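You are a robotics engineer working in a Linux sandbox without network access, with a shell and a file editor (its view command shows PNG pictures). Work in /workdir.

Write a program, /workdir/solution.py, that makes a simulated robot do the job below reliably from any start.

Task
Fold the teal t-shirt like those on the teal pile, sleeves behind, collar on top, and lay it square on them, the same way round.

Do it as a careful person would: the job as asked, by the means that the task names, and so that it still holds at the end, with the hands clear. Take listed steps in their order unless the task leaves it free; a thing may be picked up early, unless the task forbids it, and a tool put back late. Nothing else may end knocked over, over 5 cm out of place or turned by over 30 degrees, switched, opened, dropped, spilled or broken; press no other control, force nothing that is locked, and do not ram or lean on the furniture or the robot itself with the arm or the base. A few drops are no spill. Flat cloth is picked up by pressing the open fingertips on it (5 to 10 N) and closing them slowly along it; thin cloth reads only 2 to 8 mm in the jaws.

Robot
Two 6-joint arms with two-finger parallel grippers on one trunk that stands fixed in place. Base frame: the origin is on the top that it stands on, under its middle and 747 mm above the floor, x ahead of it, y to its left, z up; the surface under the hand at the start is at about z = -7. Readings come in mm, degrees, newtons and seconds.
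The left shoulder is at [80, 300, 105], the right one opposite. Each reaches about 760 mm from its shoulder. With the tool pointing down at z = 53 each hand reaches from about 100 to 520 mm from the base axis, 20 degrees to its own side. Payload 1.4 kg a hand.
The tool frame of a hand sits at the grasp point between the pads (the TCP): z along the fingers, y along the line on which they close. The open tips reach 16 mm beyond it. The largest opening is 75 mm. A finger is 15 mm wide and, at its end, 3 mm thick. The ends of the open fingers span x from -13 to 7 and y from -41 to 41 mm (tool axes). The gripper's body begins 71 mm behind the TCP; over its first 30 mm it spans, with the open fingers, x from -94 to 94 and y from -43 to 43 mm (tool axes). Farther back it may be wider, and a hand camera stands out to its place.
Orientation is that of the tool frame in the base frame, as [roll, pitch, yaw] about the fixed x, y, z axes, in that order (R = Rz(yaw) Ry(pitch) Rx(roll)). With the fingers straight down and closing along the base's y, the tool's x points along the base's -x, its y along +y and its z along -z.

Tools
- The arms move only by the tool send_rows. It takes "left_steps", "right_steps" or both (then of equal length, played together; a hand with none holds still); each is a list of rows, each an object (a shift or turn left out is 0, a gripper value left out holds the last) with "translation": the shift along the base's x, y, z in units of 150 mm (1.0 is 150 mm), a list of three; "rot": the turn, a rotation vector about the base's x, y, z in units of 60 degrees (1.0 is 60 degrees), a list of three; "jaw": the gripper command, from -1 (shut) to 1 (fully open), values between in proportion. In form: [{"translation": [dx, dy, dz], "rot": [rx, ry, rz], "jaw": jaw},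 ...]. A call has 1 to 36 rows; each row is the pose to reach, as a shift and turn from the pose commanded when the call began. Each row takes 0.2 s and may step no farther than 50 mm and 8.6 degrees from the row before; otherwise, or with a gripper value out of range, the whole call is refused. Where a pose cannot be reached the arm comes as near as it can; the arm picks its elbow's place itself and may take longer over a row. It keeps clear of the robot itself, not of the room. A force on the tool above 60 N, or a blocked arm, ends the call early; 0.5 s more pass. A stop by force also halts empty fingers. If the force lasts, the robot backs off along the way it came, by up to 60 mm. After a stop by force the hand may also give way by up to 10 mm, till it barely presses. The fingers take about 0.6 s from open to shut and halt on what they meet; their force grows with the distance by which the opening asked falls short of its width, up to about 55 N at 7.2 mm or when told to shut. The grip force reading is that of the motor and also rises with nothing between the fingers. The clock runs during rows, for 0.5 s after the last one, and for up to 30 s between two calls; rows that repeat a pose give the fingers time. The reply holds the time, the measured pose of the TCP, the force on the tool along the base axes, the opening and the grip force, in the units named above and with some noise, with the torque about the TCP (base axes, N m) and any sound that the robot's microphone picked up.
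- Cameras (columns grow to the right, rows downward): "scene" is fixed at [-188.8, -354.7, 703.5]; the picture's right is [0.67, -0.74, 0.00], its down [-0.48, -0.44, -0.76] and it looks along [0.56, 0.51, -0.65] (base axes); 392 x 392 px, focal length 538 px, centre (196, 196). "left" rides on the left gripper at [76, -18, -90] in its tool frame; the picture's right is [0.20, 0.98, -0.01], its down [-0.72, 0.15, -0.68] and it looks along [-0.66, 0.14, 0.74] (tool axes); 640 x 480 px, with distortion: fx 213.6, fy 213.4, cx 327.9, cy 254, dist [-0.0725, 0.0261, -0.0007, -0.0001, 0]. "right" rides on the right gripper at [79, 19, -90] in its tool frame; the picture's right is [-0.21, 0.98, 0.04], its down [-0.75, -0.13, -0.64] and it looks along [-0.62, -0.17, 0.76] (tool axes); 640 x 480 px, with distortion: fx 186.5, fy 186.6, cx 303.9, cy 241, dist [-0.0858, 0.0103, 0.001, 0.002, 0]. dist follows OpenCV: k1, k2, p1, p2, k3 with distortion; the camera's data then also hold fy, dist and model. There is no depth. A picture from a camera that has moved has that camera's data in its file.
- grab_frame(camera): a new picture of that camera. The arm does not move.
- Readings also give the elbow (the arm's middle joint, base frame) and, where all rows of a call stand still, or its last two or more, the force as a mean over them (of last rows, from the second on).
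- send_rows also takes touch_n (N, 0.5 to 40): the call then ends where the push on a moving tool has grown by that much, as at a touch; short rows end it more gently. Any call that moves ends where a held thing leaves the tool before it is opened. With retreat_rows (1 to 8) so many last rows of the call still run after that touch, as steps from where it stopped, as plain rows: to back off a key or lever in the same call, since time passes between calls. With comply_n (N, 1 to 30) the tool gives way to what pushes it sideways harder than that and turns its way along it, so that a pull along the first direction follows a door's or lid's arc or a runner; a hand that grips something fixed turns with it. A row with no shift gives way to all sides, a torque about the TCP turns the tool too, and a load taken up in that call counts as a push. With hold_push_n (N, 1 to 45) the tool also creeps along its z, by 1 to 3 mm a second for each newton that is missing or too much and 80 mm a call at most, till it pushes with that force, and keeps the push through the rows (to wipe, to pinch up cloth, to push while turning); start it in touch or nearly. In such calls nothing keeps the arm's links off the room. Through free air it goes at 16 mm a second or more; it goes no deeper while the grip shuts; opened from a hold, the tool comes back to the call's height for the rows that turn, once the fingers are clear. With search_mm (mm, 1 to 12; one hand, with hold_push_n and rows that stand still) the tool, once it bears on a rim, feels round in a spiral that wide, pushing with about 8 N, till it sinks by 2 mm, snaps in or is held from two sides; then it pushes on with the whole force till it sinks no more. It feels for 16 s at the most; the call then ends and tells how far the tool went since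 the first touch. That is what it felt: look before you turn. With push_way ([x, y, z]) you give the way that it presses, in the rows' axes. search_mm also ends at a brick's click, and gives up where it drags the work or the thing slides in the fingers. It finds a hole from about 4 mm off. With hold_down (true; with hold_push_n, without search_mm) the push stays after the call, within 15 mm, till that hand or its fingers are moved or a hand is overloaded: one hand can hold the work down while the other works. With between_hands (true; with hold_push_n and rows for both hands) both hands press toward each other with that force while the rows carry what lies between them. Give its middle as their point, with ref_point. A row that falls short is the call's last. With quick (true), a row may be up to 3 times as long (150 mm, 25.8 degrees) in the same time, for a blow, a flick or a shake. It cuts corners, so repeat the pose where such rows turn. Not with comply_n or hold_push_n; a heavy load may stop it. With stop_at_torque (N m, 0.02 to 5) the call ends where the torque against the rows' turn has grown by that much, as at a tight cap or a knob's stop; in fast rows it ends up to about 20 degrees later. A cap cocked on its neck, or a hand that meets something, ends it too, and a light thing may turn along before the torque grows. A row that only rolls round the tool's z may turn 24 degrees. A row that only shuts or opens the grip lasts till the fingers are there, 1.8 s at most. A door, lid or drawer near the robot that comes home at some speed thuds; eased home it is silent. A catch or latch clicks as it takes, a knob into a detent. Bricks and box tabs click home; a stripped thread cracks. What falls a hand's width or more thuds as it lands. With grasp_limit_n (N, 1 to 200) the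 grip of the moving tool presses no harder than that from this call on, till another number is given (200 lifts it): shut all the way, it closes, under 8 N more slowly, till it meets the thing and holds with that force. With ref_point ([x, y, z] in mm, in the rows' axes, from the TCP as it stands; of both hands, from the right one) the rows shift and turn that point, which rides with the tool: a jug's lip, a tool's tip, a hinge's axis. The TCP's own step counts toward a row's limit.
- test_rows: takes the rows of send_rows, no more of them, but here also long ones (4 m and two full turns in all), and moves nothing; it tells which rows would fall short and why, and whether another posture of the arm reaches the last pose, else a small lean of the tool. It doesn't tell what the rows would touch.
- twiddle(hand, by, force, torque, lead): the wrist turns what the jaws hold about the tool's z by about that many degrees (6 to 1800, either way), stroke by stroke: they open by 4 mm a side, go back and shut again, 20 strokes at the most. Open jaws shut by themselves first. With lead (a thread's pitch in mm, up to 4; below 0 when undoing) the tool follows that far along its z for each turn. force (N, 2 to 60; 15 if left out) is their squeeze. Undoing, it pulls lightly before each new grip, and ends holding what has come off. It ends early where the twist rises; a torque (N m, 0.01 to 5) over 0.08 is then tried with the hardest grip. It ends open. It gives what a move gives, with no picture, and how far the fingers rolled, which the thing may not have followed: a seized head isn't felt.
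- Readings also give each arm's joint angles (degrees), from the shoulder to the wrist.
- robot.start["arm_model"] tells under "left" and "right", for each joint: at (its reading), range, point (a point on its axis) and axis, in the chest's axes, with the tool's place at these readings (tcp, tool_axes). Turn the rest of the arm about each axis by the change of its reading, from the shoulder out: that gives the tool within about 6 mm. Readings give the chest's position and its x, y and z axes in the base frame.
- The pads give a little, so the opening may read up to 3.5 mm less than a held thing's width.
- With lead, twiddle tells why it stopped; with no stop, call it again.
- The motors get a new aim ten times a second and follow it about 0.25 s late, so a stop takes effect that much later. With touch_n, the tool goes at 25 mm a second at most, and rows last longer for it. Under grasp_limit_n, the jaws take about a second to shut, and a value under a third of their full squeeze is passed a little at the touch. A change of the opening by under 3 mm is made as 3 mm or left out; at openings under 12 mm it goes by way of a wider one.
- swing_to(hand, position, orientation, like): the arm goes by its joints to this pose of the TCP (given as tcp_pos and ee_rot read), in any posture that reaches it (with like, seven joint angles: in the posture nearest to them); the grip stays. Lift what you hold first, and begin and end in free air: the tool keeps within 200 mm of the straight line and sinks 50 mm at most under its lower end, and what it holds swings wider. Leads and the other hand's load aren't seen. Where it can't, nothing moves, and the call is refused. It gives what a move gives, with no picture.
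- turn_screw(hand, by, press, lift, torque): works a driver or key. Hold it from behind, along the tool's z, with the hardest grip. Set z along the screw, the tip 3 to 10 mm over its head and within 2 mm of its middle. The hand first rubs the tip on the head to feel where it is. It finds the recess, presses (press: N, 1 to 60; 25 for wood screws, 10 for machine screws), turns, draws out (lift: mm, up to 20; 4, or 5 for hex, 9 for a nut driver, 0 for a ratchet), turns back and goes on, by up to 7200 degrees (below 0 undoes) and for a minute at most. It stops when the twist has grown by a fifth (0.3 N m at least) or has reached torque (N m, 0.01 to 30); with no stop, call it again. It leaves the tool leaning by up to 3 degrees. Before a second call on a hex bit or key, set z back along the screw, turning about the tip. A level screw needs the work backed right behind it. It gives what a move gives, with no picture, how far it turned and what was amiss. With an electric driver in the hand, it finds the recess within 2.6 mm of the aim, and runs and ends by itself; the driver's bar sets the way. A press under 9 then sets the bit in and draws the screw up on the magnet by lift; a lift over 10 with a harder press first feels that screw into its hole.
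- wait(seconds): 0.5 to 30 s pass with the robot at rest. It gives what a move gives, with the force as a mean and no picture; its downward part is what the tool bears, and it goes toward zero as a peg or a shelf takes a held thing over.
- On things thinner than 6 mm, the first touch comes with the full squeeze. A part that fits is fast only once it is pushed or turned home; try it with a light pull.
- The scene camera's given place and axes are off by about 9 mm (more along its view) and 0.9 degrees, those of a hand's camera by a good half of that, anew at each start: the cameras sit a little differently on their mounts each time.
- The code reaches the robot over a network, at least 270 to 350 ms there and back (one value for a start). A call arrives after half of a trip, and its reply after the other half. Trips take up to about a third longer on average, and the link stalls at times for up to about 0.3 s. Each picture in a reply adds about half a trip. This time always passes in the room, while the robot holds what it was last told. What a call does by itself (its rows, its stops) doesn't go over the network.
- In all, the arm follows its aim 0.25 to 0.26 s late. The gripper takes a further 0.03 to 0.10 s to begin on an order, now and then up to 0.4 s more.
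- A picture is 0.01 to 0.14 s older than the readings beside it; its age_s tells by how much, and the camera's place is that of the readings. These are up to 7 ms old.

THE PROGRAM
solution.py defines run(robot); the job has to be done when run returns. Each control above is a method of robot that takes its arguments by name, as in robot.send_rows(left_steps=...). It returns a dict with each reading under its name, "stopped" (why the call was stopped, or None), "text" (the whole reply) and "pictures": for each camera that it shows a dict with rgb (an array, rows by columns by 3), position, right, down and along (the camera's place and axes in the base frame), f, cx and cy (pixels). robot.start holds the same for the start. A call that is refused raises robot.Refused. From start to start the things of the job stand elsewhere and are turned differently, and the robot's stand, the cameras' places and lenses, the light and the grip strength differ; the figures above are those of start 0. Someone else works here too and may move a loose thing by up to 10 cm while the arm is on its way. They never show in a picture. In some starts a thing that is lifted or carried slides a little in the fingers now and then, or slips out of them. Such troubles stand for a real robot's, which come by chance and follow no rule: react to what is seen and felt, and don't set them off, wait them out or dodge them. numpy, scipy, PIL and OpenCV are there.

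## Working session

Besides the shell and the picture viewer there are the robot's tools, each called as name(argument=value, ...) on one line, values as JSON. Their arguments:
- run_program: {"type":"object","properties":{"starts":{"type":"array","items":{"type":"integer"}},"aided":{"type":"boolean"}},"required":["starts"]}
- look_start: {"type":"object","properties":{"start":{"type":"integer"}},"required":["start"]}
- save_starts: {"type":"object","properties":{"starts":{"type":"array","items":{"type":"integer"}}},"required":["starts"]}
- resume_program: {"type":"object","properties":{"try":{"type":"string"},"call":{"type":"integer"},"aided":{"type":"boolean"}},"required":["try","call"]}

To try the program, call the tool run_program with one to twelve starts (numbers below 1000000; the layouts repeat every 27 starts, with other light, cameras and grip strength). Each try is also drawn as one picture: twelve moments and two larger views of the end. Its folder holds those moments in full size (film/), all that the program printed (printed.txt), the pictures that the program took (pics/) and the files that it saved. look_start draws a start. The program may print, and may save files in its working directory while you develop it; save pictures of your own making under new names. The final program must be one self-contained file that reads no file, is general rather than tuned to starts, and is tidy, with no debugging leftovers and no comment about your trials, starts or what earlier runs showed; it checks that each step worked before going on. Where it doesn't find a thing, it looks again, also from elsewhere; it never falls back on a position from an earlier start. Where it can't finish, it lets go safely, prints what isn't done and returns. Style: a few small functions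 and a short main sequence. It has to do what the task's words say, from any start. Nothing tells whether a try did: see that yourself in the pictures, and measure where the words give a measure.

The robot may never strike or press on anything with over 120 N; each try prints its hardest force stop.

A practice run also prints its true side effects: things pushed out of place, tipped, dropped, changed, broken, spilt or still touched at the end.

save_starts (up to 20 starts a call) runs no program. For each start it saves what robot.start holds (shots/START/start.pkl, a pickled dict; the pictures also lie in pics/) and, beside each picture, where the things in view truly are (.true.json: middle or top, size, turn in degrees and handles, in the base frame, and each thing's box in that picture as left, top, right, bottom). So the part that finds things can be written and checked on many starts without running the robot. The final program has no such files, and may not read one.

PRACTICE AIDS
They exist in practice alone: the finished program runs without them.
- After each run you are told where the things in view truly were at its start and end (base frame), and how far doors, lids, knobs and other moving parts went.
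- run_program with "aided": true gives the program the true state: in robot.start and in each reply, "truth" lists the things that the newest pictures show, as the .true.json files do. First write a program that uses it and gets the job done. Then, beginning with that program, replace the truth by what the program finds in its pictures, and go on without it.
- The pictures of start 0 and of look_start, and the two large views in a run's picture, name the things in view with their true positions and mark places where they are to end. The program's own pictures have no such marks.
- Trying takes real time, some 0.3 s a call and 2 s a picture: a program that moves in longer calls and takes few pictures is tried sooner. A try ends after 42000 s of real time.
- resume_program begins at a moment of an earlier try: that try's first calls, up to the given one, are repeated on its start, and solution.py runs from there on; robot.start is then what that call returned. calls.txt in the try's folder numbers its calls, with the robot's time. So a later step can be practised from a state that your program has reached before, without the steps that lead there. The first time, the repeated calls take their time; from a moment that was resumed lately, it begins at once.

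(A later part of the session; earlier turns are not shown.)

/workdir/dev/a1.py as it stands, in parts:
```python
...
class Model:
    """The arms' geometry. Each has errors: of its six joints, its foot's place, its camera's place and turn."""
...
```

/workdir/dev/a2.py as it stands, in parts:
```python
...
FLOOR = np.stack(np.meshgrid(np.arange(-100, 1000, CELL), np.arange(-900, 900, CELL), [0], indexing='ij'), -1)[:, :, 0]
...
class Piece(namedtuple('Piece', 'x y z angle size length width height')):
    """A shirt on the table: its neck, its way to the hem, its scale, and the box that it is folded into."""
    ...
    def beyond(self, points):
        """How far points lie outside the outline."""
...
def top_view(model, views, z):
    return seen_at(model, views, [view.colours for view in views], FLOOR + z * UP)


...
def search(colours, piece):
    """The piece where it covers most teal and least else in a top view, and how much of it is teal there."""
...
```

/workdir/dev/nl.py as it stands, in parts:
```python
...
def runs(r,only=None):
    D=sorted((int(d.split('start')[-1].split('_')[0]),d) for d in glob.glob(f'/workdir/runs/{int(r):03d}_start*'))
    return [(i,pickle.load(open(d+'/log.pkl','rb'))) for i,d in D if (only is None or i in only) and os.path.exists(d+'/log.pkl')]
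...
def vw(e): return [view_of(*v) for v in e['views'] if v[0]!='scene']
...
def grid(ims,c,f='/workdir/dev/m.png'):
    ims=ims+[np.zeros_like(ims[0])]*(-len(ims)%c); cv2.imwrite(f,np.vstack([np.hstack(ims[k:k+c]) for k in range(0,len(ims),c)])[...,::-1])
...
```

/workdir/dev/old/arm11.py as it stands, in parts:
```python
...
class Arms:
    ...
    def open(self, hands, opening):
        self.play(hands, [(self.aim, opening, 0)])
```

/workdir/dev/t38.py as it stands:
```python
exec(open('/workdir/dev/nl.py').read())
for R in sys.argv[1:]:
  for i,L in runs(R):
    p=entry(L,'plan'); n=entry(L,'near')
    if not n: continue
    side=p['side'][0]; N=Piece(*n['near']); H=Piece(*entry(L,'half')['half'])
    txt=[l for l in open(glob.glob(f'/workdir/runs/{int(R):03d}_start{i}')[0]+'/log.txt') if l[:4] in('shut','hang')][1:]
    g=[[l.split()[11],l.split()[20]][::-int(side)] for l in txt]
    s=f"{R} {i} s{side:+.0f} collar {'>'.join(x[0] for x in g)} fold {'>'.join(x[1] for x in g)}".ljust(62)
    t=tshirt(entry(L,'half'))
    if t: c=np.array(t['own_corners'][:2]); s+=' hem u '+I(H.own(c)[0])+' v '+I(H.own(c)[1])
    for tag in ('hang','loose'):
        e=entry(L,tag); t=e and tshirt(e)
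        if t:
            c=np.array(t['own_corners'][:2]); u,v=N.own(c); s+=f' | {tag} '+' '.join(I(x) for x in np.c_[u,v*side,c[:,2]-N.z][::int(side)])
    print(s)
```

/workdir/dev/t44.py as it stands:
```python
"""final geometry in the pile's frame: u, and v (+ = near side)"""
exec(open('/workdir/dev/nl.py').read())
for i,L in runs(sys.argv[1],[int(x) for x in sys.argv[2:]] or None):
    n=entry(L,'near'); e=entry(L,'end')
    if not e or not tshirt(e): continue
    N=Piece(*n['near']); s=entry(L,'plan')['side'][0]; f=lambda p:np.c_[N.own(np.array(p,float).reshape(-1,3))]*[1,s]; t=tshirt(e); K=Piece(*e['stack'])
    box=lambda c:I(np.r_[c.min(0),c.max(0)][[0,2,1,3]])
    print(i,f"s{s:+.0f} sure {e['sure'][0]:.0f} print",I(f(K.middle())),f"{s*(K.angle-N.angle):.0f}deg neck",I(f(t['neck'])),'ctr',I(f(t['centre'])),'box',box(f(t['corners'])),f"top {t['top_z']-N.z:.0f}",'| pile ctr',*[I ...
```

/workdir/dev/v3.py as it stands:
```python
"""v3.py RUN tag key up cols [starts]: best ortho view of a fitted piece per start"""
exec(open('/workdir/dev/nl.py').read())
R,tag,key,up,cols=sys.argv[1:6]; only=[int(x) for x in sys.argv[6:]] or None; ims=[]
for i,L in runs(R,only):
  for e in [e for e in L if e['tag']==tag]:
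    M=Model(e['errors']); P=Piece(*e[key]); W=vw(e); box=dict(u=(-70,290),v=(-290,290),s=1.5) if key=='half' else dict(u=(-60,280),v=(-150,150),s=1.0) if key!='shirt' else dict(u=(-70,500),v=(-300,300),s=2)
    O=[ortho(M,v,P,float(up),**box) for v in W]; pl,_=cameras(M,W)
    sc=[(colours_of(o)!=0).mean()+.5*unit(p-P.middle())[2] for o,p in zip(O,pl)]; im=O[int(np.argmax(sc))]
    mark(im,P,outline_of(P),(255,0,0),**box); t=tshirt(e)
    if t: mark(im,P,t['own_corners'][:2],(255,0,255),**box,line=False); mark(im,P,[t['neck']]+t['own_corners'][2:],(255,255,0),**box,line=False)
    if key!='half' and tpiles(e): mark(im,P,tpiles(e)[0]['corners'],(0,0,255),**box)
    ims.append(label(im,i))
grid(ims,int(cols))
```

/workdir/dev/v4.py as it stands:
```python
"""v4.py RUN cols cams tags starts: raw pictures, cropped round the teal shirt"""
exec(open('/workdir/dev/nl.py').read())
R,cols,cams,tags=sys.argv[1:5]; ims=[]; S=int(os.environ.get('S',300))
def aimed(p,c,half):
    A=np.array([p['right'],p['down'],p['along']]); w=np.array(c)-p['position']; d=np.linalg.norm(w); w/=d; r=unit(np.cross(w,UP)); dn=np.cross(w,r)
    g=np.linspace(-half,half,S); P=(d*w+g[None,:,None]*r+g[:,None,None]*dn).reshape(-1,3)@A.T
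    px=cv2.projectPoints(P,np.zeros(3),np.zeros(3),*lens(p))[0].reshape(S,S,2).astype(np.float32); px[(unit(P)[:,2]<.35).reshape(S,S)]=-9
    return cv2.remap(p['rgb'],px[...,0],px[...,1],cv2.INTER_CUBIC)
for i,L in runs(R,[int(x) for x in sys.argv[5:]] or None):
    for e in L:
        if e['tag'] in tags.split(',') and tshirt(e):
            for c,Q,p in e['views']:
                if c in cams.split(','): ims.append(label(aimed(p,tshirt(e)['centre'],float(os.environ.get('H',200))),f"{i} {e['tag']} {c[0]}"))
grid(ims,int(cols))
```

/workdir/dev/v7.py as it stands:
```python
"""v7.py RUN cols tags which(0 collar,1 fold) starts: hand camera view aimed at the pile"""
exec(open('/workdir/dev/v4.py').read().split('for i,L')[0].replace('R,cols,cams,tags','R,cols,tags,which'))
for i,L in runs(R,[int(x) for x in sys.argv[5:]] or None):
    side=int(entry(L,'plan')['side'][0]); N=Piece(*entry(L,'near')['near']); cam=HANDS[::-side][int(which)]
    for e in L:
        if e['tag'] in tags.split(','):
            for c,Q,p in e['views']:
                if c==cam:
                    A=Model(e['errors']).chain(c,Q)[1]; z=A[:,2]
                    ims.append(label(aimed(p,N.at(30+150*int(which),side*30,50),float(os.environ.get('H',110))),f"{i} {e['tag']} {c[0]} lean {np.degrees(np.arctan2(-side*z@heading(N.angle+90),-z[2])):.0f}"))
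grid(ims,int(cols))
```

run_program(starts=[540,542,544,545,546,550,551,552,556,558,559,565], aided=true)

```text
start 540: the program ran to its end; ended at 291 s after 128 calls; force stops 0; side effects: none; picture: runs/021_start540/film.png
truly, at the start (base frame, mm): teal t-shirt middle [320.0, -64.0, -5.0], its own corners (two of the hem, then the upper outer ends) [[555.0, -226.0, -6.0], [548.0, 107.0, -5.0], [201.0, 186.0, -5.0], [210.0, -318.0, -5.0]], the middle of its top edge [117.0, -68.0, -6.0], 100% lying open; folded teal t-shirt middle [379.0, 332.0, 22.0]; folded teal t-shirt middle [385.0, 326.0, 2.0]
truly, at the end (base frame, mm): teal t-shirt middle [383.0, 321.0, 33.0], its own corners (two of the hem, then the upper outer ends) [[302.0, 337.0, 23.0], [279.0, 340.0, 23.0], [358.0, 265.0, 37.0], [363.0, 329.0, 23.0]], the middle of its top edge [269.0, 336.0, 25.0], 27% lying open; folded teal t-shirt middle [370.0, 323.0, 14.0]; folded teal t-shirt middle [376.0, 318.0, 0.0]

start 542: the program ran to its end; ended at 286 s after 129 calls; force stops 0; side effects: none; picture: runs/021_start542/film.png
truly, at the start (base frame, mm): teal t-shirt middle [339.0, -9.0, -6.0], its own corners (two of the hem, then the upper outer ends) [[562.0, -186.0, -6.0], [579.0, 146.0, -6.0], [237.0, 249.0, -5.0], [212.0, -255.0, -5.0]], the middle of its top edge [137.0, 1.0, -6.0], 100% lying open; folded teal t-shirt middle [423.0, 336.0, 22.0]; folded teal t-shirt middle [429.0, 329.0, 2.0]
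truly, at the end (base frame, mm): teal t-shirt middle [430.0, 329.0, 32.0], its own corners (two of the hem, then the upper outer ends) [[350.0, 358.0, 22.0], [351.0, 402.0, 32.0], [401.0, 278.0, 39.0], [420.0, 337.0, 23.0]], the middle of its top edge [316.0, 346.0, 26.0], 28% lying open; folded teal t-shirt middle [416.0, 339.0, 14.0]; folded teal t-shirt middle [423.0, 333.0, -1.0]

start 544: the program ran to its end; ended at 330 s after 153 calls; force stops 0; side effects: none; picture: runs/021_start544/film.png
truly, at the start (base frame, mm): teal t-shirt middle [314.0, -7.0, -2.0], its own corners (two of the hem, then the upper outer ends) [[561.0, -150.0, -3.0], [528.0, 181.0, -2.0], [176.0, 232.0, -2.0], [225.0, -270.0, -2.0]], the middle of its top edge [112.0, -27.0, -3.0], 100% lying open; folded teal t-shirt middle [319.0, 423.0, 25.0]; folded teal t-shirt middle [325.0, 417.0, 5.0]
truly, at the end (base frame, mm): teal t-shirt middle [343.0, 411.0, 38.0], its own corners (two of the hem, then the upper outer ends) [[259.0, 426.0, 26.0], [239.0, 437.0, 27.0], [319.0, 374.0, 37.0], [317.0, 414.0, 27.0]], the middle of its top edge [231.0, 418.0, 31.0], 26% lying open; folded teal t-shirt middle [329.0, 416.0, 17.0]; folded teal t-shirt middle [335.0, 412.0, 3.0]

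start 545: the program ran to its end; ended at 31 s after 18 calls; force stops 0; side effects: none; picture: runs/021_start545/film.png
truly, at the start (base frame, mm): teal t-shirt middle [296.0, 12.0, 1.0], its own corners (two of the hem, then the upper outer ends) [[388.0, -260.0, 0.0], [364.0, 16.0, 14.0], [365.0, 281.0, -1.0], [59.0, -120.0, 0.0]], the middle of its top edge [142.0, 134.0, 0.0], 96% lying open; folded teal t-shirt middle [593.0, 213.0, 28.0]; folded teal t-shirt middle [593.0, 205.0, 8.0]
truly, at the end (base frame, mm): teal t-shirt middle [296.0, 12.0, 1.0], its own corners (two of the hem, then the upper outer ends) [[388.0, -260.0, 0.0], [364.0, 16.0, 14.0], [365.0, 281.0, -1.0], [59.0, -120.0, 0.0]], the middle of its top edge [142.0, 134.0, 0.0], 96% lying open
crash

start 546: the program ran to its end; ended at 282 s after 129 calls; force stops 0; side effects: none; picture: runs/021_start546/film.png
truly, at the start (base frame, mm): teal t-shirt middle [316.0, 39.0, -6.0], its own corners (two of the hem, then the upper outer ends) [[586.0, -54.0, -6.0], [490.0, 265.0, -6.0], [134.0, 248.0, -5.0], [279.0, -235.0, -5.0]], the middle of its top edge [122.0, -19.0, -6.0], 100% lying open; folded teal t-shirt middle [367.0, 472.0, 22.0]; folded teal t-shirt middle [374.0, 467.0, 2.0]
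truly, at the end (base frame, mm): teal t-shirt middle [374.0, 454.0, 33.0], its own corners (two of the hem, then the upper outer ends) [[291.0, 471.0, 22.0], [268.0, 476.0, 22.0], [348.0, 399.0, 34.0], [371.0, 480.0, 21.0]], the middle of its top edge [260.0, 459.0, 26.0], 27% lying open; folded teal t-shirt middle [368.0, 460.0, 14.0]; folded teal t-shirt middle [374.0, 456.0, -1.0]

start 550: the program ran to its end; ended at 301 s after 129 calls; force stops 0; side effects: none; picture: runs/021_start550/film.png
truly, at the start (base frame, mm): teal t-shirt middle [323.0, -27.0, -1.0], its own corners (two of the hem, then the upper outer ends) [[576.0, -159.0, -1.0], [529.0, 171.0, -1.0], [174.0, 207.0, 0.0], [247.0, -292.0, -1.0]], the middle of its top edge [123.0, -56.0, -1.0], 100% lying open; folded teal t-shirt middle [394.0, 439.0, 27.0]; folded teal t-shirt middle [398.0, 432.0, 7.0]
truly, at the end (base frame, mm): teal t-shirt middle [396.0, 426.0, 39.0], its own corners (two of the hem, then the upper outer ends) [[311.0, 463.0, 26.0], [322.0, 465.0, 31.0], [373.0, 388.0, 34.0], [374.0, 443.0, 27.0]], the middle of its top edge [291.0, 457.0, 31.0], 26% lying open; folded teal t-shirt middle [392.0, 432.0, 19.0]; folded teal t-shirt middle [398.0, 426.0, 4.0]

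start 551: the program ran to its end; ended at 289 s after 130 calls; force stops 0; side effects: none; picture: runs/021_start551/film.png
truly, at the start (base frame, mm): teal t-shirt middle [323.0, -125.0, 1.0], its own corners (two of the hem, then the upper outer ends) [[561.0, -282.0, 0.0], [548.0, 51.0, 1.0], [200.0, 123.0, 1.0], [218.0, -381.0, 1.0]], the middle of its top edge [121.0, -132.0, 0.0], 100% lying open; folded teal t-shirt middle [418.0, 244.0, 28.0]; folded teal t-shirt middle [425.0, 239.0, 8.0]
truly, at the end (base frame, mm): teal t-shirt middle [434.0, 249.0, 37.0], its own corners (two of the hem, then the upper outer ends) [[384.0, 222.0, 28.0], [329.0, 209.0, 30.0], [434.0, 196.0, 40.0], [442.0, 251.0, 28.0]], the middle of its top edge [338.0, 185.0, 34.0], 30% lying open; folded teal t-shirt middle [408.0, 244.0, 20.0]; folded teal t-shirt middle [417.0, 244.0, 6.0]

start 552: the program ran to its end; ended at 291 s after 128 calls; force stops 0; side effects: none; picture: runs/021_start552/film.png
truly, at the start (base frame, mm): teal t-shirt middle [345.0, -71.0, -2.0], its own corners (two of the hem, then the upper outer ends) [[583.0, -222.0, -4.0], [567.0, 111.0, -3.0], [193.0, 133.0, -4.0], [239.0, -321.0, -3.0]], the middle of its top edge [149.0, -70.0, -4.0], 99% lying open; folded teal t-shirt middle [397.0, 334.0, 25.0]; folded teal t-shirt middle [404.0, 330.0, 5.0]
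truly, at the end (base frame, mm): teal t-shirt middle [414.0, 330.0, 38.0], its own corners (two of the hem, then the upper outer ends) [[351.0, 366.0, 29.0], [320.0, 322.0, 25.0], [397.0, 275.0, 42.0], [393.0, 320.0, 26.0]], the middle of its top edge [295.0, 304.0, 32.0], 27% lying open; folded teal t-shirt middle [384.0, 327.0, 17.0]; folded teal t-shirt middle [393.0, 323.0, 2.0]

start 556: the program ran to its end; ended at 193 s after 86 calls; force stops 0; side effects: none; picture: runs/021_start556/film.png
truly, at the start (base frame, mm): teal t-shirt middle [482.0, -331.0, -4.0], its own corners (two of the hem, then the upper outer ends) [[746.0, -223.0, -5.0], [464.0, -47.0, -4.0], [208.0, -294.0, -3.0], [635.0, -562.0, -4.0]], the middle of its top edge [375.0, -503.0, -5.0], 100% lying open; folded teal t-shirt middle [253.0, 39.0, 23.0]; folded teal t-shirt middle [261.0, 41.0, 3.0]
truly, at the end (base frame, mm): teal t-shirt middle [258.0, 54.0, 36.0], its own corners (two of the hem, then the upper outer ends) [[179.0, 11.0, 22.0], [193.0, -8.0, 25.0], [282.0, 29.0, 36.0], [235.0, 43.0, 26.0]], the middle of its top edge [197.0, -42.0, 29.0], 24% lying open; folded teal t-shirt middle [250.0, 41.0, 16.0]; folded teal t-shirt middle [260.0, 42.0, 1.0]

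start 558: the program ran to its end; ended at 31 s after 18 calls; force stops 0; side effects: none; picture: runs/021_start558/film.png
truly, at the start (base frame, mm): teal t-shirt middle [360.0, 69.0, -1.0], its own corners (two of the hem, then the upper outer ends) [[601.0, -85.0, -3.0], [578.0, 247.0, -2.0], [226.0, 306.0, -3.0], [294.0, -104.0, 13.0]], the middle of its top edge [157.0, 51.0, -3.0], 99% lying open; folded teal t-shirt middle [466.0, 358.0, 26.0]; folded teal t-shirt middle [472.0, 353.0, 6.0]
truly, at the end (base frame, mm): teal t-shirt middle [360.0, 69.0, -1.0], its own corners (two of the hem, then the upper outer ends) [[601.0, -85.0, -3.0], [578.0, 247.0, -2.0], [226.0, 306.0, -3.0], [294.0, -104.0, 13.0]], the middle of its top edge [157.0, 51.0, -3.0], 99% lying open
crash

start 559: the program ran to its end; ended at 271 s after 114 calls; force stops 0; side effects: none; picture: runs/021_start559/film.png
truly, at the start (base frame, mm): teal t-shirt middle [327.0, -19.0, 0.0], its own corners (two of the hem, then the upper outer ends) [[558.0, -187.0, 0.0], [560.0, 146.0, 0.0], [214.0, 234.0, 1.0], [211.0, -270.0, 1.0]], the middle of its top edge [125.0, -18.0, 0.0], 100% lying open; folded teal t-shirt middle [375.0, 420.0, 28.0]; folded teal t-shirt middle [372.0, 412.0, 8.0]
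truly, at the end (base frame, mm): teal t-shirt middle [376.0, 407.0, 38.0], its own corners (two of the hem, then the upper outer ends) [[314.0, 499.0, 28.0], [335.0, 487.0, 28.0], [319.0, 400.0, 29.0], [409.0, 454.0, 40.0]], the middle of its top edge [335.0, 508.0, 33.0], 26% lying open; folded teal t-shirt middle [372.0, 415.0, 20.0]; folded teal t-shirt middle [370.0, 411.0, 5.0]

start 565: the program ran to its end; ended at 281 s after 129 calls; force stops 0; side effects: none; picture: runs/021_start565/film.png
truly, at the start (base frame, mm): teal t-shirt middle [303.0, 36.0, -3.0], its own corners (two of the hem, then the upper outer ends) [[555.0, -98.0, -4.0], [453.0, 133.0, 5.0], [160.0, 274.0, -4.0], [222.0, -226.0, -4.0]], the middle of its top edge [103.0, 13.0, -4.0], 100% lying open; folded teal t-shirt middle [366.0, 373.0, 24.0]; folded teal t-shirt middle [374.0, 369.0, 4.0]
truly, at the end (base frame, mm): teal t-shirt middle [384.0, 364.0, 37.0], its own corners (two of the hem, then the upper outer ends) [[298.0, 346.0, 25.0], [275.0, 362.0, 25.0], [382.0, 335.0, 37.0], [346.0, 366.0, 23.0]], the middle of its top edge [272.0, 336.0, 29.0], 27% lying open; folded teal t-shirt middle [377.0, 366.0, 16.0]; folded teal t-shirt middle [386.0, 364.0, 1.0]
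```

```bash
cd /workdir/dev; export OMP_NUM_THREADS=1; grep -h -E "STOP|Trouble:|Error" ../runs/021_start*/log.txt | cut -c1-200; grep -c STOP ../runs/021_start*/log.txt | grep -v :0; python t38.py 21 | cut -c1-100; python t44.py 21; for d in ../runs/021_start*; do echo ${d: -3} $(grep -E "^(hover|half|back)" $d/log.txt | sed 's/^\([a-z]*\) [0-9]* [a-z]* /\1/'); done; python v3.py 21 end stack 48 5
```

```text
<run_path>.Trouble: the open t-shirt and the pile were not found
<run_path>.Trouble: the open t-shirt and the pile were not found
21 540 s+1 collar 6.5>6.1 fold 4.6>4.2                         hem u (17,10) v (-158,161) | hang (25
21 542 s+1 collar 6.9>6.2 fold 6.4>4.9                         hem u (11,35) v (-157,96) | hang (34,
21 544 s+1 collar 4.6>4.1 fold 4.7>4.4                         hem u (24,12) v (-159,157) | hang (23
21 546 s+1 collar 4.2>3.4 fold 4.2>3.0                         hem u (23,12) v (-176,149) | hang (24
21 550 s+1 collar 6.1>4.9 fold 4.9>1.9                         hem u (9,26) v (-155,168) | hang (32,
21 551 s+1 collar 4.5>3.9 fold 4.6>4.1                         hem u (5,0) v (-165,147) | hang (28,8
21 552 s+1 collar 3.6>3.2 fold 5.0>4.3                         hem u (22,28) v (-167,152) | hang (88
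21 556 s+1 collar 6.5>4.6 fold 4.2>3.4                         hem u (13,25) v (-166,148) | hang (16
21 559 s-1 collar 6.6>4.6 fold 4.0>4.0                         hem u (5,35) v (-159,157) | hang (21,
21 565 s+1 collar 6.2>4.7 fold 5.5>5.2                         hem u (28,19) v (-174,137) | hang (15
540 s+1 sure 97 print (110,7) 0deg neck (5,12) ctr (121,8) box (13,217,-82,97) top 61 | pile ctr (107,7) (113,3) box (17,233,-79,105) hems (37,16) (16,18) (101,-51) (99,14)
542 s+1 sure 96 print (114,3) 1deg neck (2,5) ctr (118,-2) box (12,218,-84,88) top 61 | pile ctr (102,7) (110,2) box (15,229,-82,101) hems (35,20) (34,65) (94,-55) (108,4)
544 s+1 sure 93 print (113,3) 0deg neck (11,7) ctr (123,9) box (11,219,-78,89) top 64 | pile ctr (108,11) (108,13) box (17,233,-75,110) hems (36,17) (17,25) (101,-29) (96,10)
546 s+1 sure 97 print (108,8) 1deg neck (-4,-2) ctr (111,-4) box (-1,206,-94,83) top 61 | pile ctr (105,-2) (112,-3) box (17,230,-88,96) hems (27,9) (4,15) (86,-61) (107,21)
550 s+1 sure 92 print (114,-1) -0deg neck (7,14) ctr (115,11) box (10,214,-79,98) top 65 | pile ctr (107,16) (107,18) box (18,232,-71,114) hems (21,29) (32,32) (101,-30) (87,23)
551 s+1 sure 93 print (123,-3) 10deg neck (4,-10) ctr (120,-9) box (-4,225,-105,83) top 56 | pile ctr (93,-1) (94,1) box (4,220,-90,95) hems (62,-5) (10,16) (90,-54) (126,-12)
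552 s+1 sure 93 print (125,2) 5deg neck (13,-7) ctr (137,-5) box (19,239,-80,84) top 62 | pile ctr (102,-3) (103,-2) box (10,229,-92,93) hems (79,42) (43,4) (108,-56) (111,-11)
556 s+1 sure 89 print (113,0) -0deg neck (2,5) ctr (116,6) box (0,213,-78,82) top 62 | pile ctr (101,5) box (10,224,-88,100) hems (37,49) (29,26) (108,-28) (94,19)
559 s-1 sure 94 print (108,-10) 0deg neck (3,-14) ctr (111,-9) box (-1,206,-104,70) top 63 | pile ctr (103,-11) (103,-10) box (5,231,-111,78) hems (3,8) (21,-6) (95,46) (83,-59)
565 s+1 sure 95 print (99,8) -2deg neck (-4,4) ctr (110,-6) box (9,216,-96,90) top 72 | pile ctr (104,-4) (104,-1) box (10,232,-88,96) hems (24,6) (8,29) (99,-32) (74,8)
540 hover(0) half(292,-255,-9,43,1,218,600,8) sure (99) hover(0) back(297,335,-9,-5,1,218,184,57) sure (97) back(275,333,-9,-4,1,218,184,56) sure (98)
542 hover(0) half(292,-219,-8,42,1,218,600,10) sure (99) hover(0) back(351,338,-8,17,1,218,184,49) sure (94) back(325,346,-8,-3,1,218,184,45) sure (95)
544 hover(0) half(297,-217,-4,44,1,218,600,12) sure (99) hover(0) back(269,391,-4,-5,1,218,184,64) sure (95) back(243,421,-4,-5,1,218,184,62) sure (97) back(242,420,-4,-4,1,218,184,61) sure (97)
545
546 hover(0) half(279,-192,-5,42,1,218,600,9) sure (99) hover(0) back(285,466,-5,-9,1,218,184,61) sure (95) back(255,467,-5,-0,1,218,184,61) sure (95)
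550 hover(0) half(313,-216,-3,44,1,218,600,9) sure (99) hover(0) back(321,455,-3,-17,1,218,184,61) sure (95) back(305,454,-3,-14,1,218,184,63) sure (95)
551 hover(0) half(283,-214,-1,29,1,218,600,16) sure (95) hover(0) back(357,194,-1,51,1,218,184,53) sure (94) back(344,190,-1,41,1,218,184,57) sure (95)
552 hover(0) half(293,-200,-1,42,1,218,600,11) sure (98) hover(0) back(317,305,-1,17,1,218,184,57) sure (94) back(298,302,-1,16,1,218,184,55) sure (93)
556 hover(0) half(318,-348,-3,39,1,218,600,6) sure (98) hover(0)
558
559 hover(0) half(308,-15,-1,-42,1,218,600,10) sure (99) hover(0) back(339,516,-1,-68,1,218,184,51) sure (97)
565 hover(0) half(276,-200,-4,41,1,218,600,10) sure (98) hover(0) back(272,326,-4,17,1,218,184,56) sure (93) back(263,342,-4,16,1,218,184,54) sure (94)
```

View /workdir/dev/m.png

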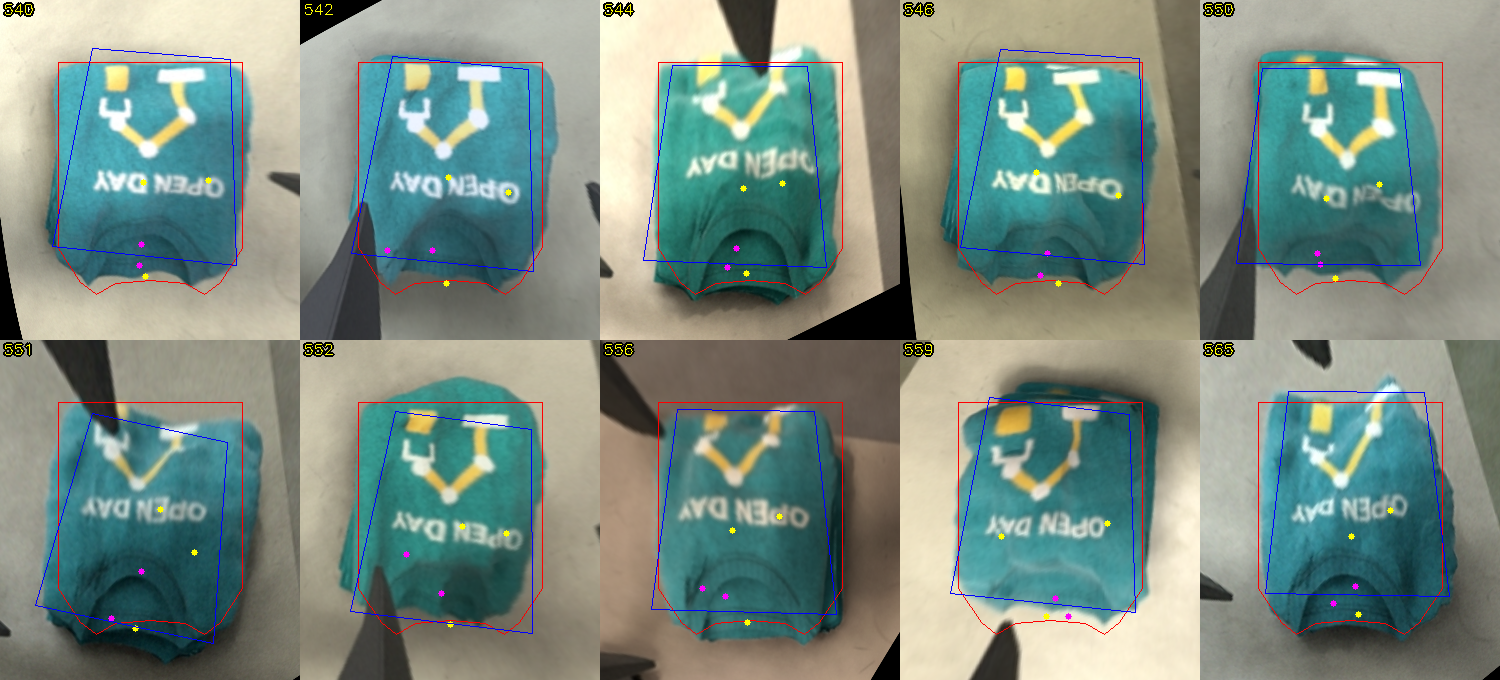

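```bash
cd /workdir/dev; cat > t46.py <<'E'
exec(open('/workdir/dev/nl.py').read())
ims=[]
for i,L in runs(21):
    W=vw(L[0])[:6]; M=Model()
    T=top_view(M,W,0); shirt,seen=search(T,Piece(0,0,0,0,1,435,600,2)); rest=np.where(shirt.beyond(FLOOR)<15,-1,top_view(M,W,25)); pile,s2=search(rest,Piece(0,0,0,0,1,212,184,36))
    print(i,round(seen,2),round(s2,2))
    if i in (545,558):
        for v in W[:2]: ims+=[v.picture['rgb'][::2,::2],np.dstack([(v.colours[::2,::2]*127+127).astype(np.uint8)]*3)]
        ims.append(cv2.resize(np.dstack([(T[::-1,::-1]*127+127).astype(np.uint8)]*3),(320,240)))
grid(ims,5)
E
OMP_NUM_THREADS=1 python t46.py
```

```text
540 0.88 0.6
542 0.84 0.73
544 0.9 0.27
545 0.69 0.17
546 0.81 0.61
550 0.85 0.58
551 0.85 0.7
552 0.75 0.63
556 0.69 0.8
558 0.76 0.05
559 0.89 0.49
565 0.75 0.53
```

View /workdir/dev/m.png

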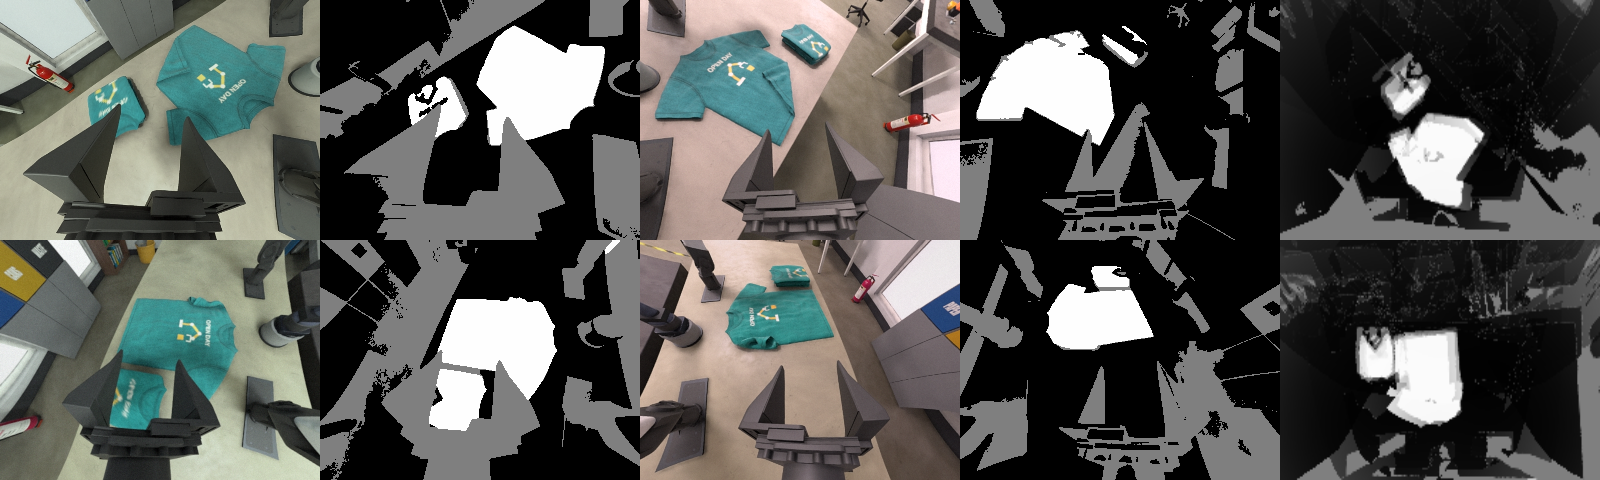

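```bash
cd /workdir/dev; cat > t47.py <<'E'
exec(open('/workdir/dev/nl.py').read())
A=[]
def stat(x):
    r,g,b=x.T; return (np.minimum(g,1.2*b)-r)/(g+r+12)
for R in (18,19,20,21):
  for i,L in runs(R):
    for c,Q,p in L[0]['views'][:20]:
        x=cv2.GaussianBlur(p['rgb'].astype(np.float32),(0,0),.8); t=cv2.erode((stat(x.reshape(-1,3))>.12).reshape(480,640).astype(np.uint8),np.ones((7,7)))>0
        light=x[x[...,0]>110]; w=np.median(light/light[:,1:2],0)
        if t.sum()>2000: A.append([w[0],w[2],*np.percentile(stat(x[t]),[5,50]),*np.percentile(stat(x[t]/w),[5,50]),np.median((x[t]/w)[:,2]/x[t][:,1]),len(light)/3072])
np.set_printoptions(precision=2); print(np.percentile(A,[0,2,10,50,90,98,100],axis=0))
E
OMP_NUM_THREADS=1 python t47.py
```

```text
[[ 0.92  0.76  0.14  0.16  0.13  0.16  0.95 16.56]
 [ 0.93  0.81  0.17  0.26  0.17  0.25  0.99 30.35]
 [ 0.96  0.84  0.23  0.32  0.24  0.34  1.03 37.73]
 [ 1.01  0.94  0.31  0.4   0.32  0.4   1.1  50.91]
 [ 1.09  1.02  0.37  0.47  0.37  0.46  1.2  62.57]
 [ 1.15  1.07  0.42  0.5   0.41  0.51  1.71 69.53]
 [ 1.18  1.12  0.46  0.56  0.47  0.57  2.47 80.47]]
```

```bash
cd /workdir/dev; export OMP_NUM_THREADS=1; python v3.py 21 half half 8 4; cp m.png m1.png; S=250 H=150 python v7.py 21 6 hang,laid,loose 0; python t38.py 21 | cut -c1-7,94-; grep -h "^shut" ../runs/021_start*/log.txt | cut -c1-150 | awk 'NR%2==0'
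```

```text
21 540 ang (25,98,107) (15,80,287) | loose (37,16,35) (16,18,40)
21 542 ng (34,101,105) (52,74,329) | loose (37,20,35) (35,65,49)
21 544 ang (23,92,104) (32,77,299) | loose (35,16,40) (15,26,42)
21 546 ang (24,94,105) (12,85,300) | loose (28,6,38) (3,14,39)
21 550 ng (32,114,97) (42,91,278) | loose (21,29,41) (30,32,44)
21 551 g (28,80,109) (25,62,301) | loose (62,-5,30) (11,15,41)
21 552 ang (88,125,123) (36,66,290) | loose (79,41,37) (43,3,37)
21 556 ang (16,85,80) (32,93,298) | loose (37,49,27) (25,25,35)
21 559 ng (21,61,94) (3,67,282) | loose (22,-5,41) (3,8,41)
21 565 ang (15,91,110) (19,66,310) | loose (24,3,36) (12,28,38)
shut 1052 170.8 | l (371,-54,-5) err (7,-2,2) Fz 11.2 gap 4.6 | r (251,-166,-6) err (2,2,5) Fz 17.7 gap 6.5
shut 1100 166.6 | l (376,-19,-5) err (5,-2,4) Fz 14.6 gap 6.4 | r (253,-129,-5) err (3,4,4) Fz 18.0 gap 6.9
shut 1178 180.5 | l (374,-15,-0) err (4,-1,5) Fz 14.5 gap 4.7 | r (256,-129,-1) err (2,3,4) Fz 16.7 gap 4.6
shut 1025 162.6 | l (363,8,-2) err (2,-4,5) Fz 15.9 gap 4.2 | r (236,-106,-2) err (1,3,2) Fz 15.3 gap 4.2
shut 1081 175.1 | l (389,-13,0) err (5,-3,1) Fz 12.8 gap 4.9 | r (271,-128,-1) err (2,4,4) Fz 19.8 gap 6.1
shut 925 161.4 | l (411,-38,2) err (2,-1,2) Fz 10.7 gap 4.6 | r (266,-118,2) err (5,5,5) Fz 16.9 gap 4.5
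shut 1045 170.7 | l (378,-0,3) err (6,-3,-0) Fz 12.0 gap 5.0 | r (255,-110,2) err (3,-0,0) Fz 15.2 gap 3.6
shut 861 122.6 | l (412,-153,1) err (-3,3,-5) Fz 13.9 gap 4.2 | r (285,-257,0) err (2,1,4) Fz 19.2 gap 6.5
shut 1110 175.9 | l (271,-104,1) err (0,-3,5) Fz 15.9 gap 6.6 | r (393,-214,2) err (1,-1,-1) Fz 14.4 gap 4.0
shut 1094 156.8 | l (364,-2,1) err (6,-4,2) Fz 16.0 gap 5.5 | r (239,-109,-1) err (-0,3,2) Fz 14.3 gap 6.2Traceback (most recent call last):
  File "/workdir/dev/v7.py", line 4, in <module>
    side=int(entry(L,'plan')['side'][0]); N=Piece(*entry(L,'near')['near']); cam=HANDS[::-side][int(which)]
             ~~~~~~~~~~~~~~~^^^^^^^^
TypeError: 'NoneType' object is not subscriptable
```

View /workdir/dev/m1.png

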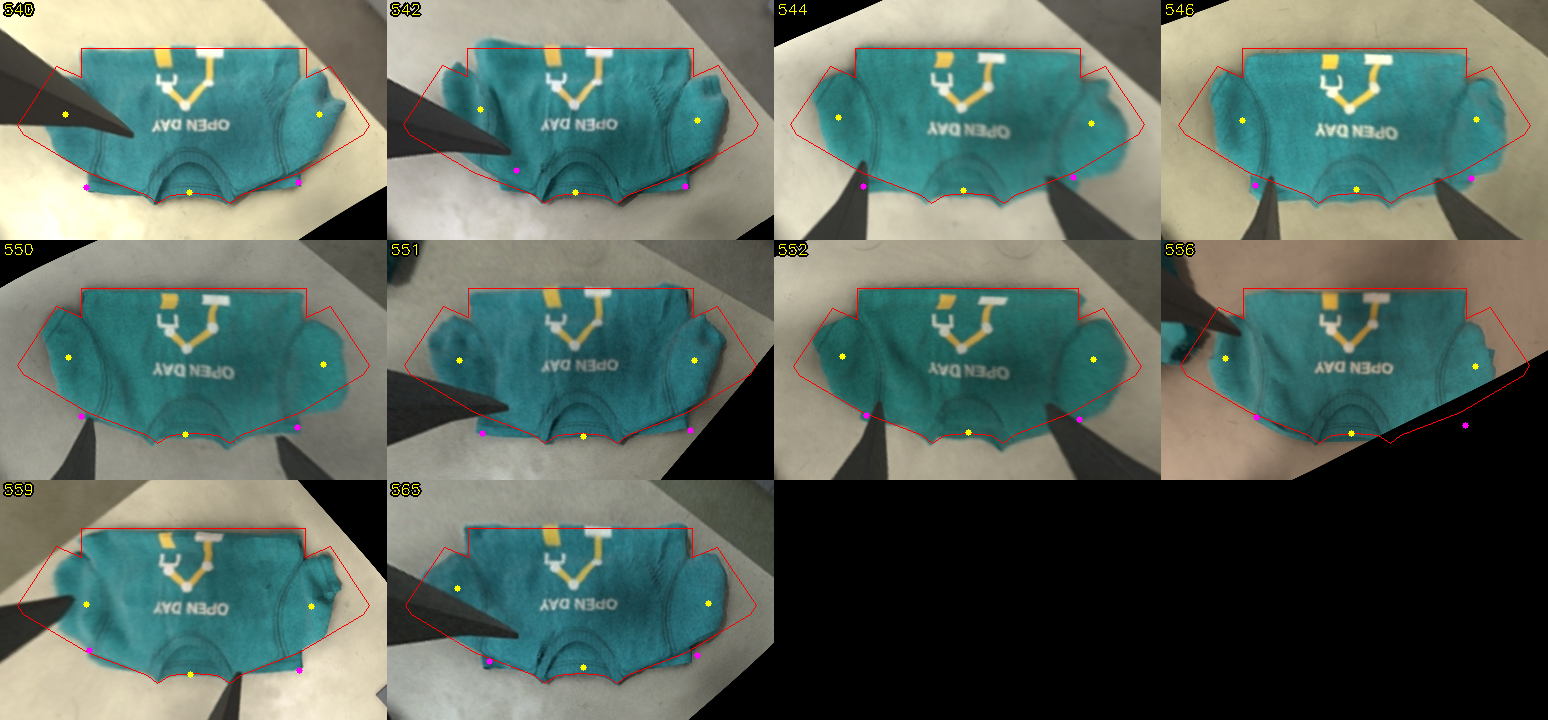

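```bash
cd /workdir/dev; export OMP_NUM_THREADS=1; S=200 H=170 python v4.py 21 9 left,right,scene hang,laid,loose 540 550 551 552 565 559; sed -n '7,16p' ../runs/021_start551/log.txt | cut -c1-170
```

```text
slid 702 121.6 | l (420,162,36) err (-1,7,-12) Fz 0.9 gap 75.0 | r (387,-263,220) err (1,-2,-1) Fz 2.3 gap 74.6
near 739 near (379,77,-1,71,1,212,184,37) sure (96)
hover 750 strayed (0)
shut 925 161.4 | l (411,-38,2) err (2,-1,2) Fz 10.7 gap 4.6 | r (266,-118,2) err (5,5,5) Fz 16.9 gap 4.5
hang 1389 172.0 | l (374,290,346) err (-1,-7,-12) Fz -4.7 gap 4.1 | r (319,135,346) err (-1,2,7) Fz -1.9 gap 3.9
over 1592 177.8 | l (453,262,282) err (3,0,-9) Fz 1.3 gap 4.1 | r (398,107,282) err (-1,1,-1) Fz -6.4 gap 3.9
over 1780 182.7 | l (553,227,179) err (-3,1,11) Fz -0.7 gap 4.1 | r (498,72,179) err (2,3,1) Fz 0.3 gap 3.9
laid 2115 189.5 | l (363,295,51) err (2,-1,3) Fz 2.5 gap 3.9 | r (315,136,51) err (3,-2,10) Fz 3.3 gap 3.9
loose 2193 194.1 | l (320,309,131) err (-4,1,-1) Fz 3.6 gap 27.8 | r (273,151,131) err (-5,3,2) Fz -4.6 gap 27.8
end 2838 stack (406,84,-1,81,1,218,184,58) sure (93)
```

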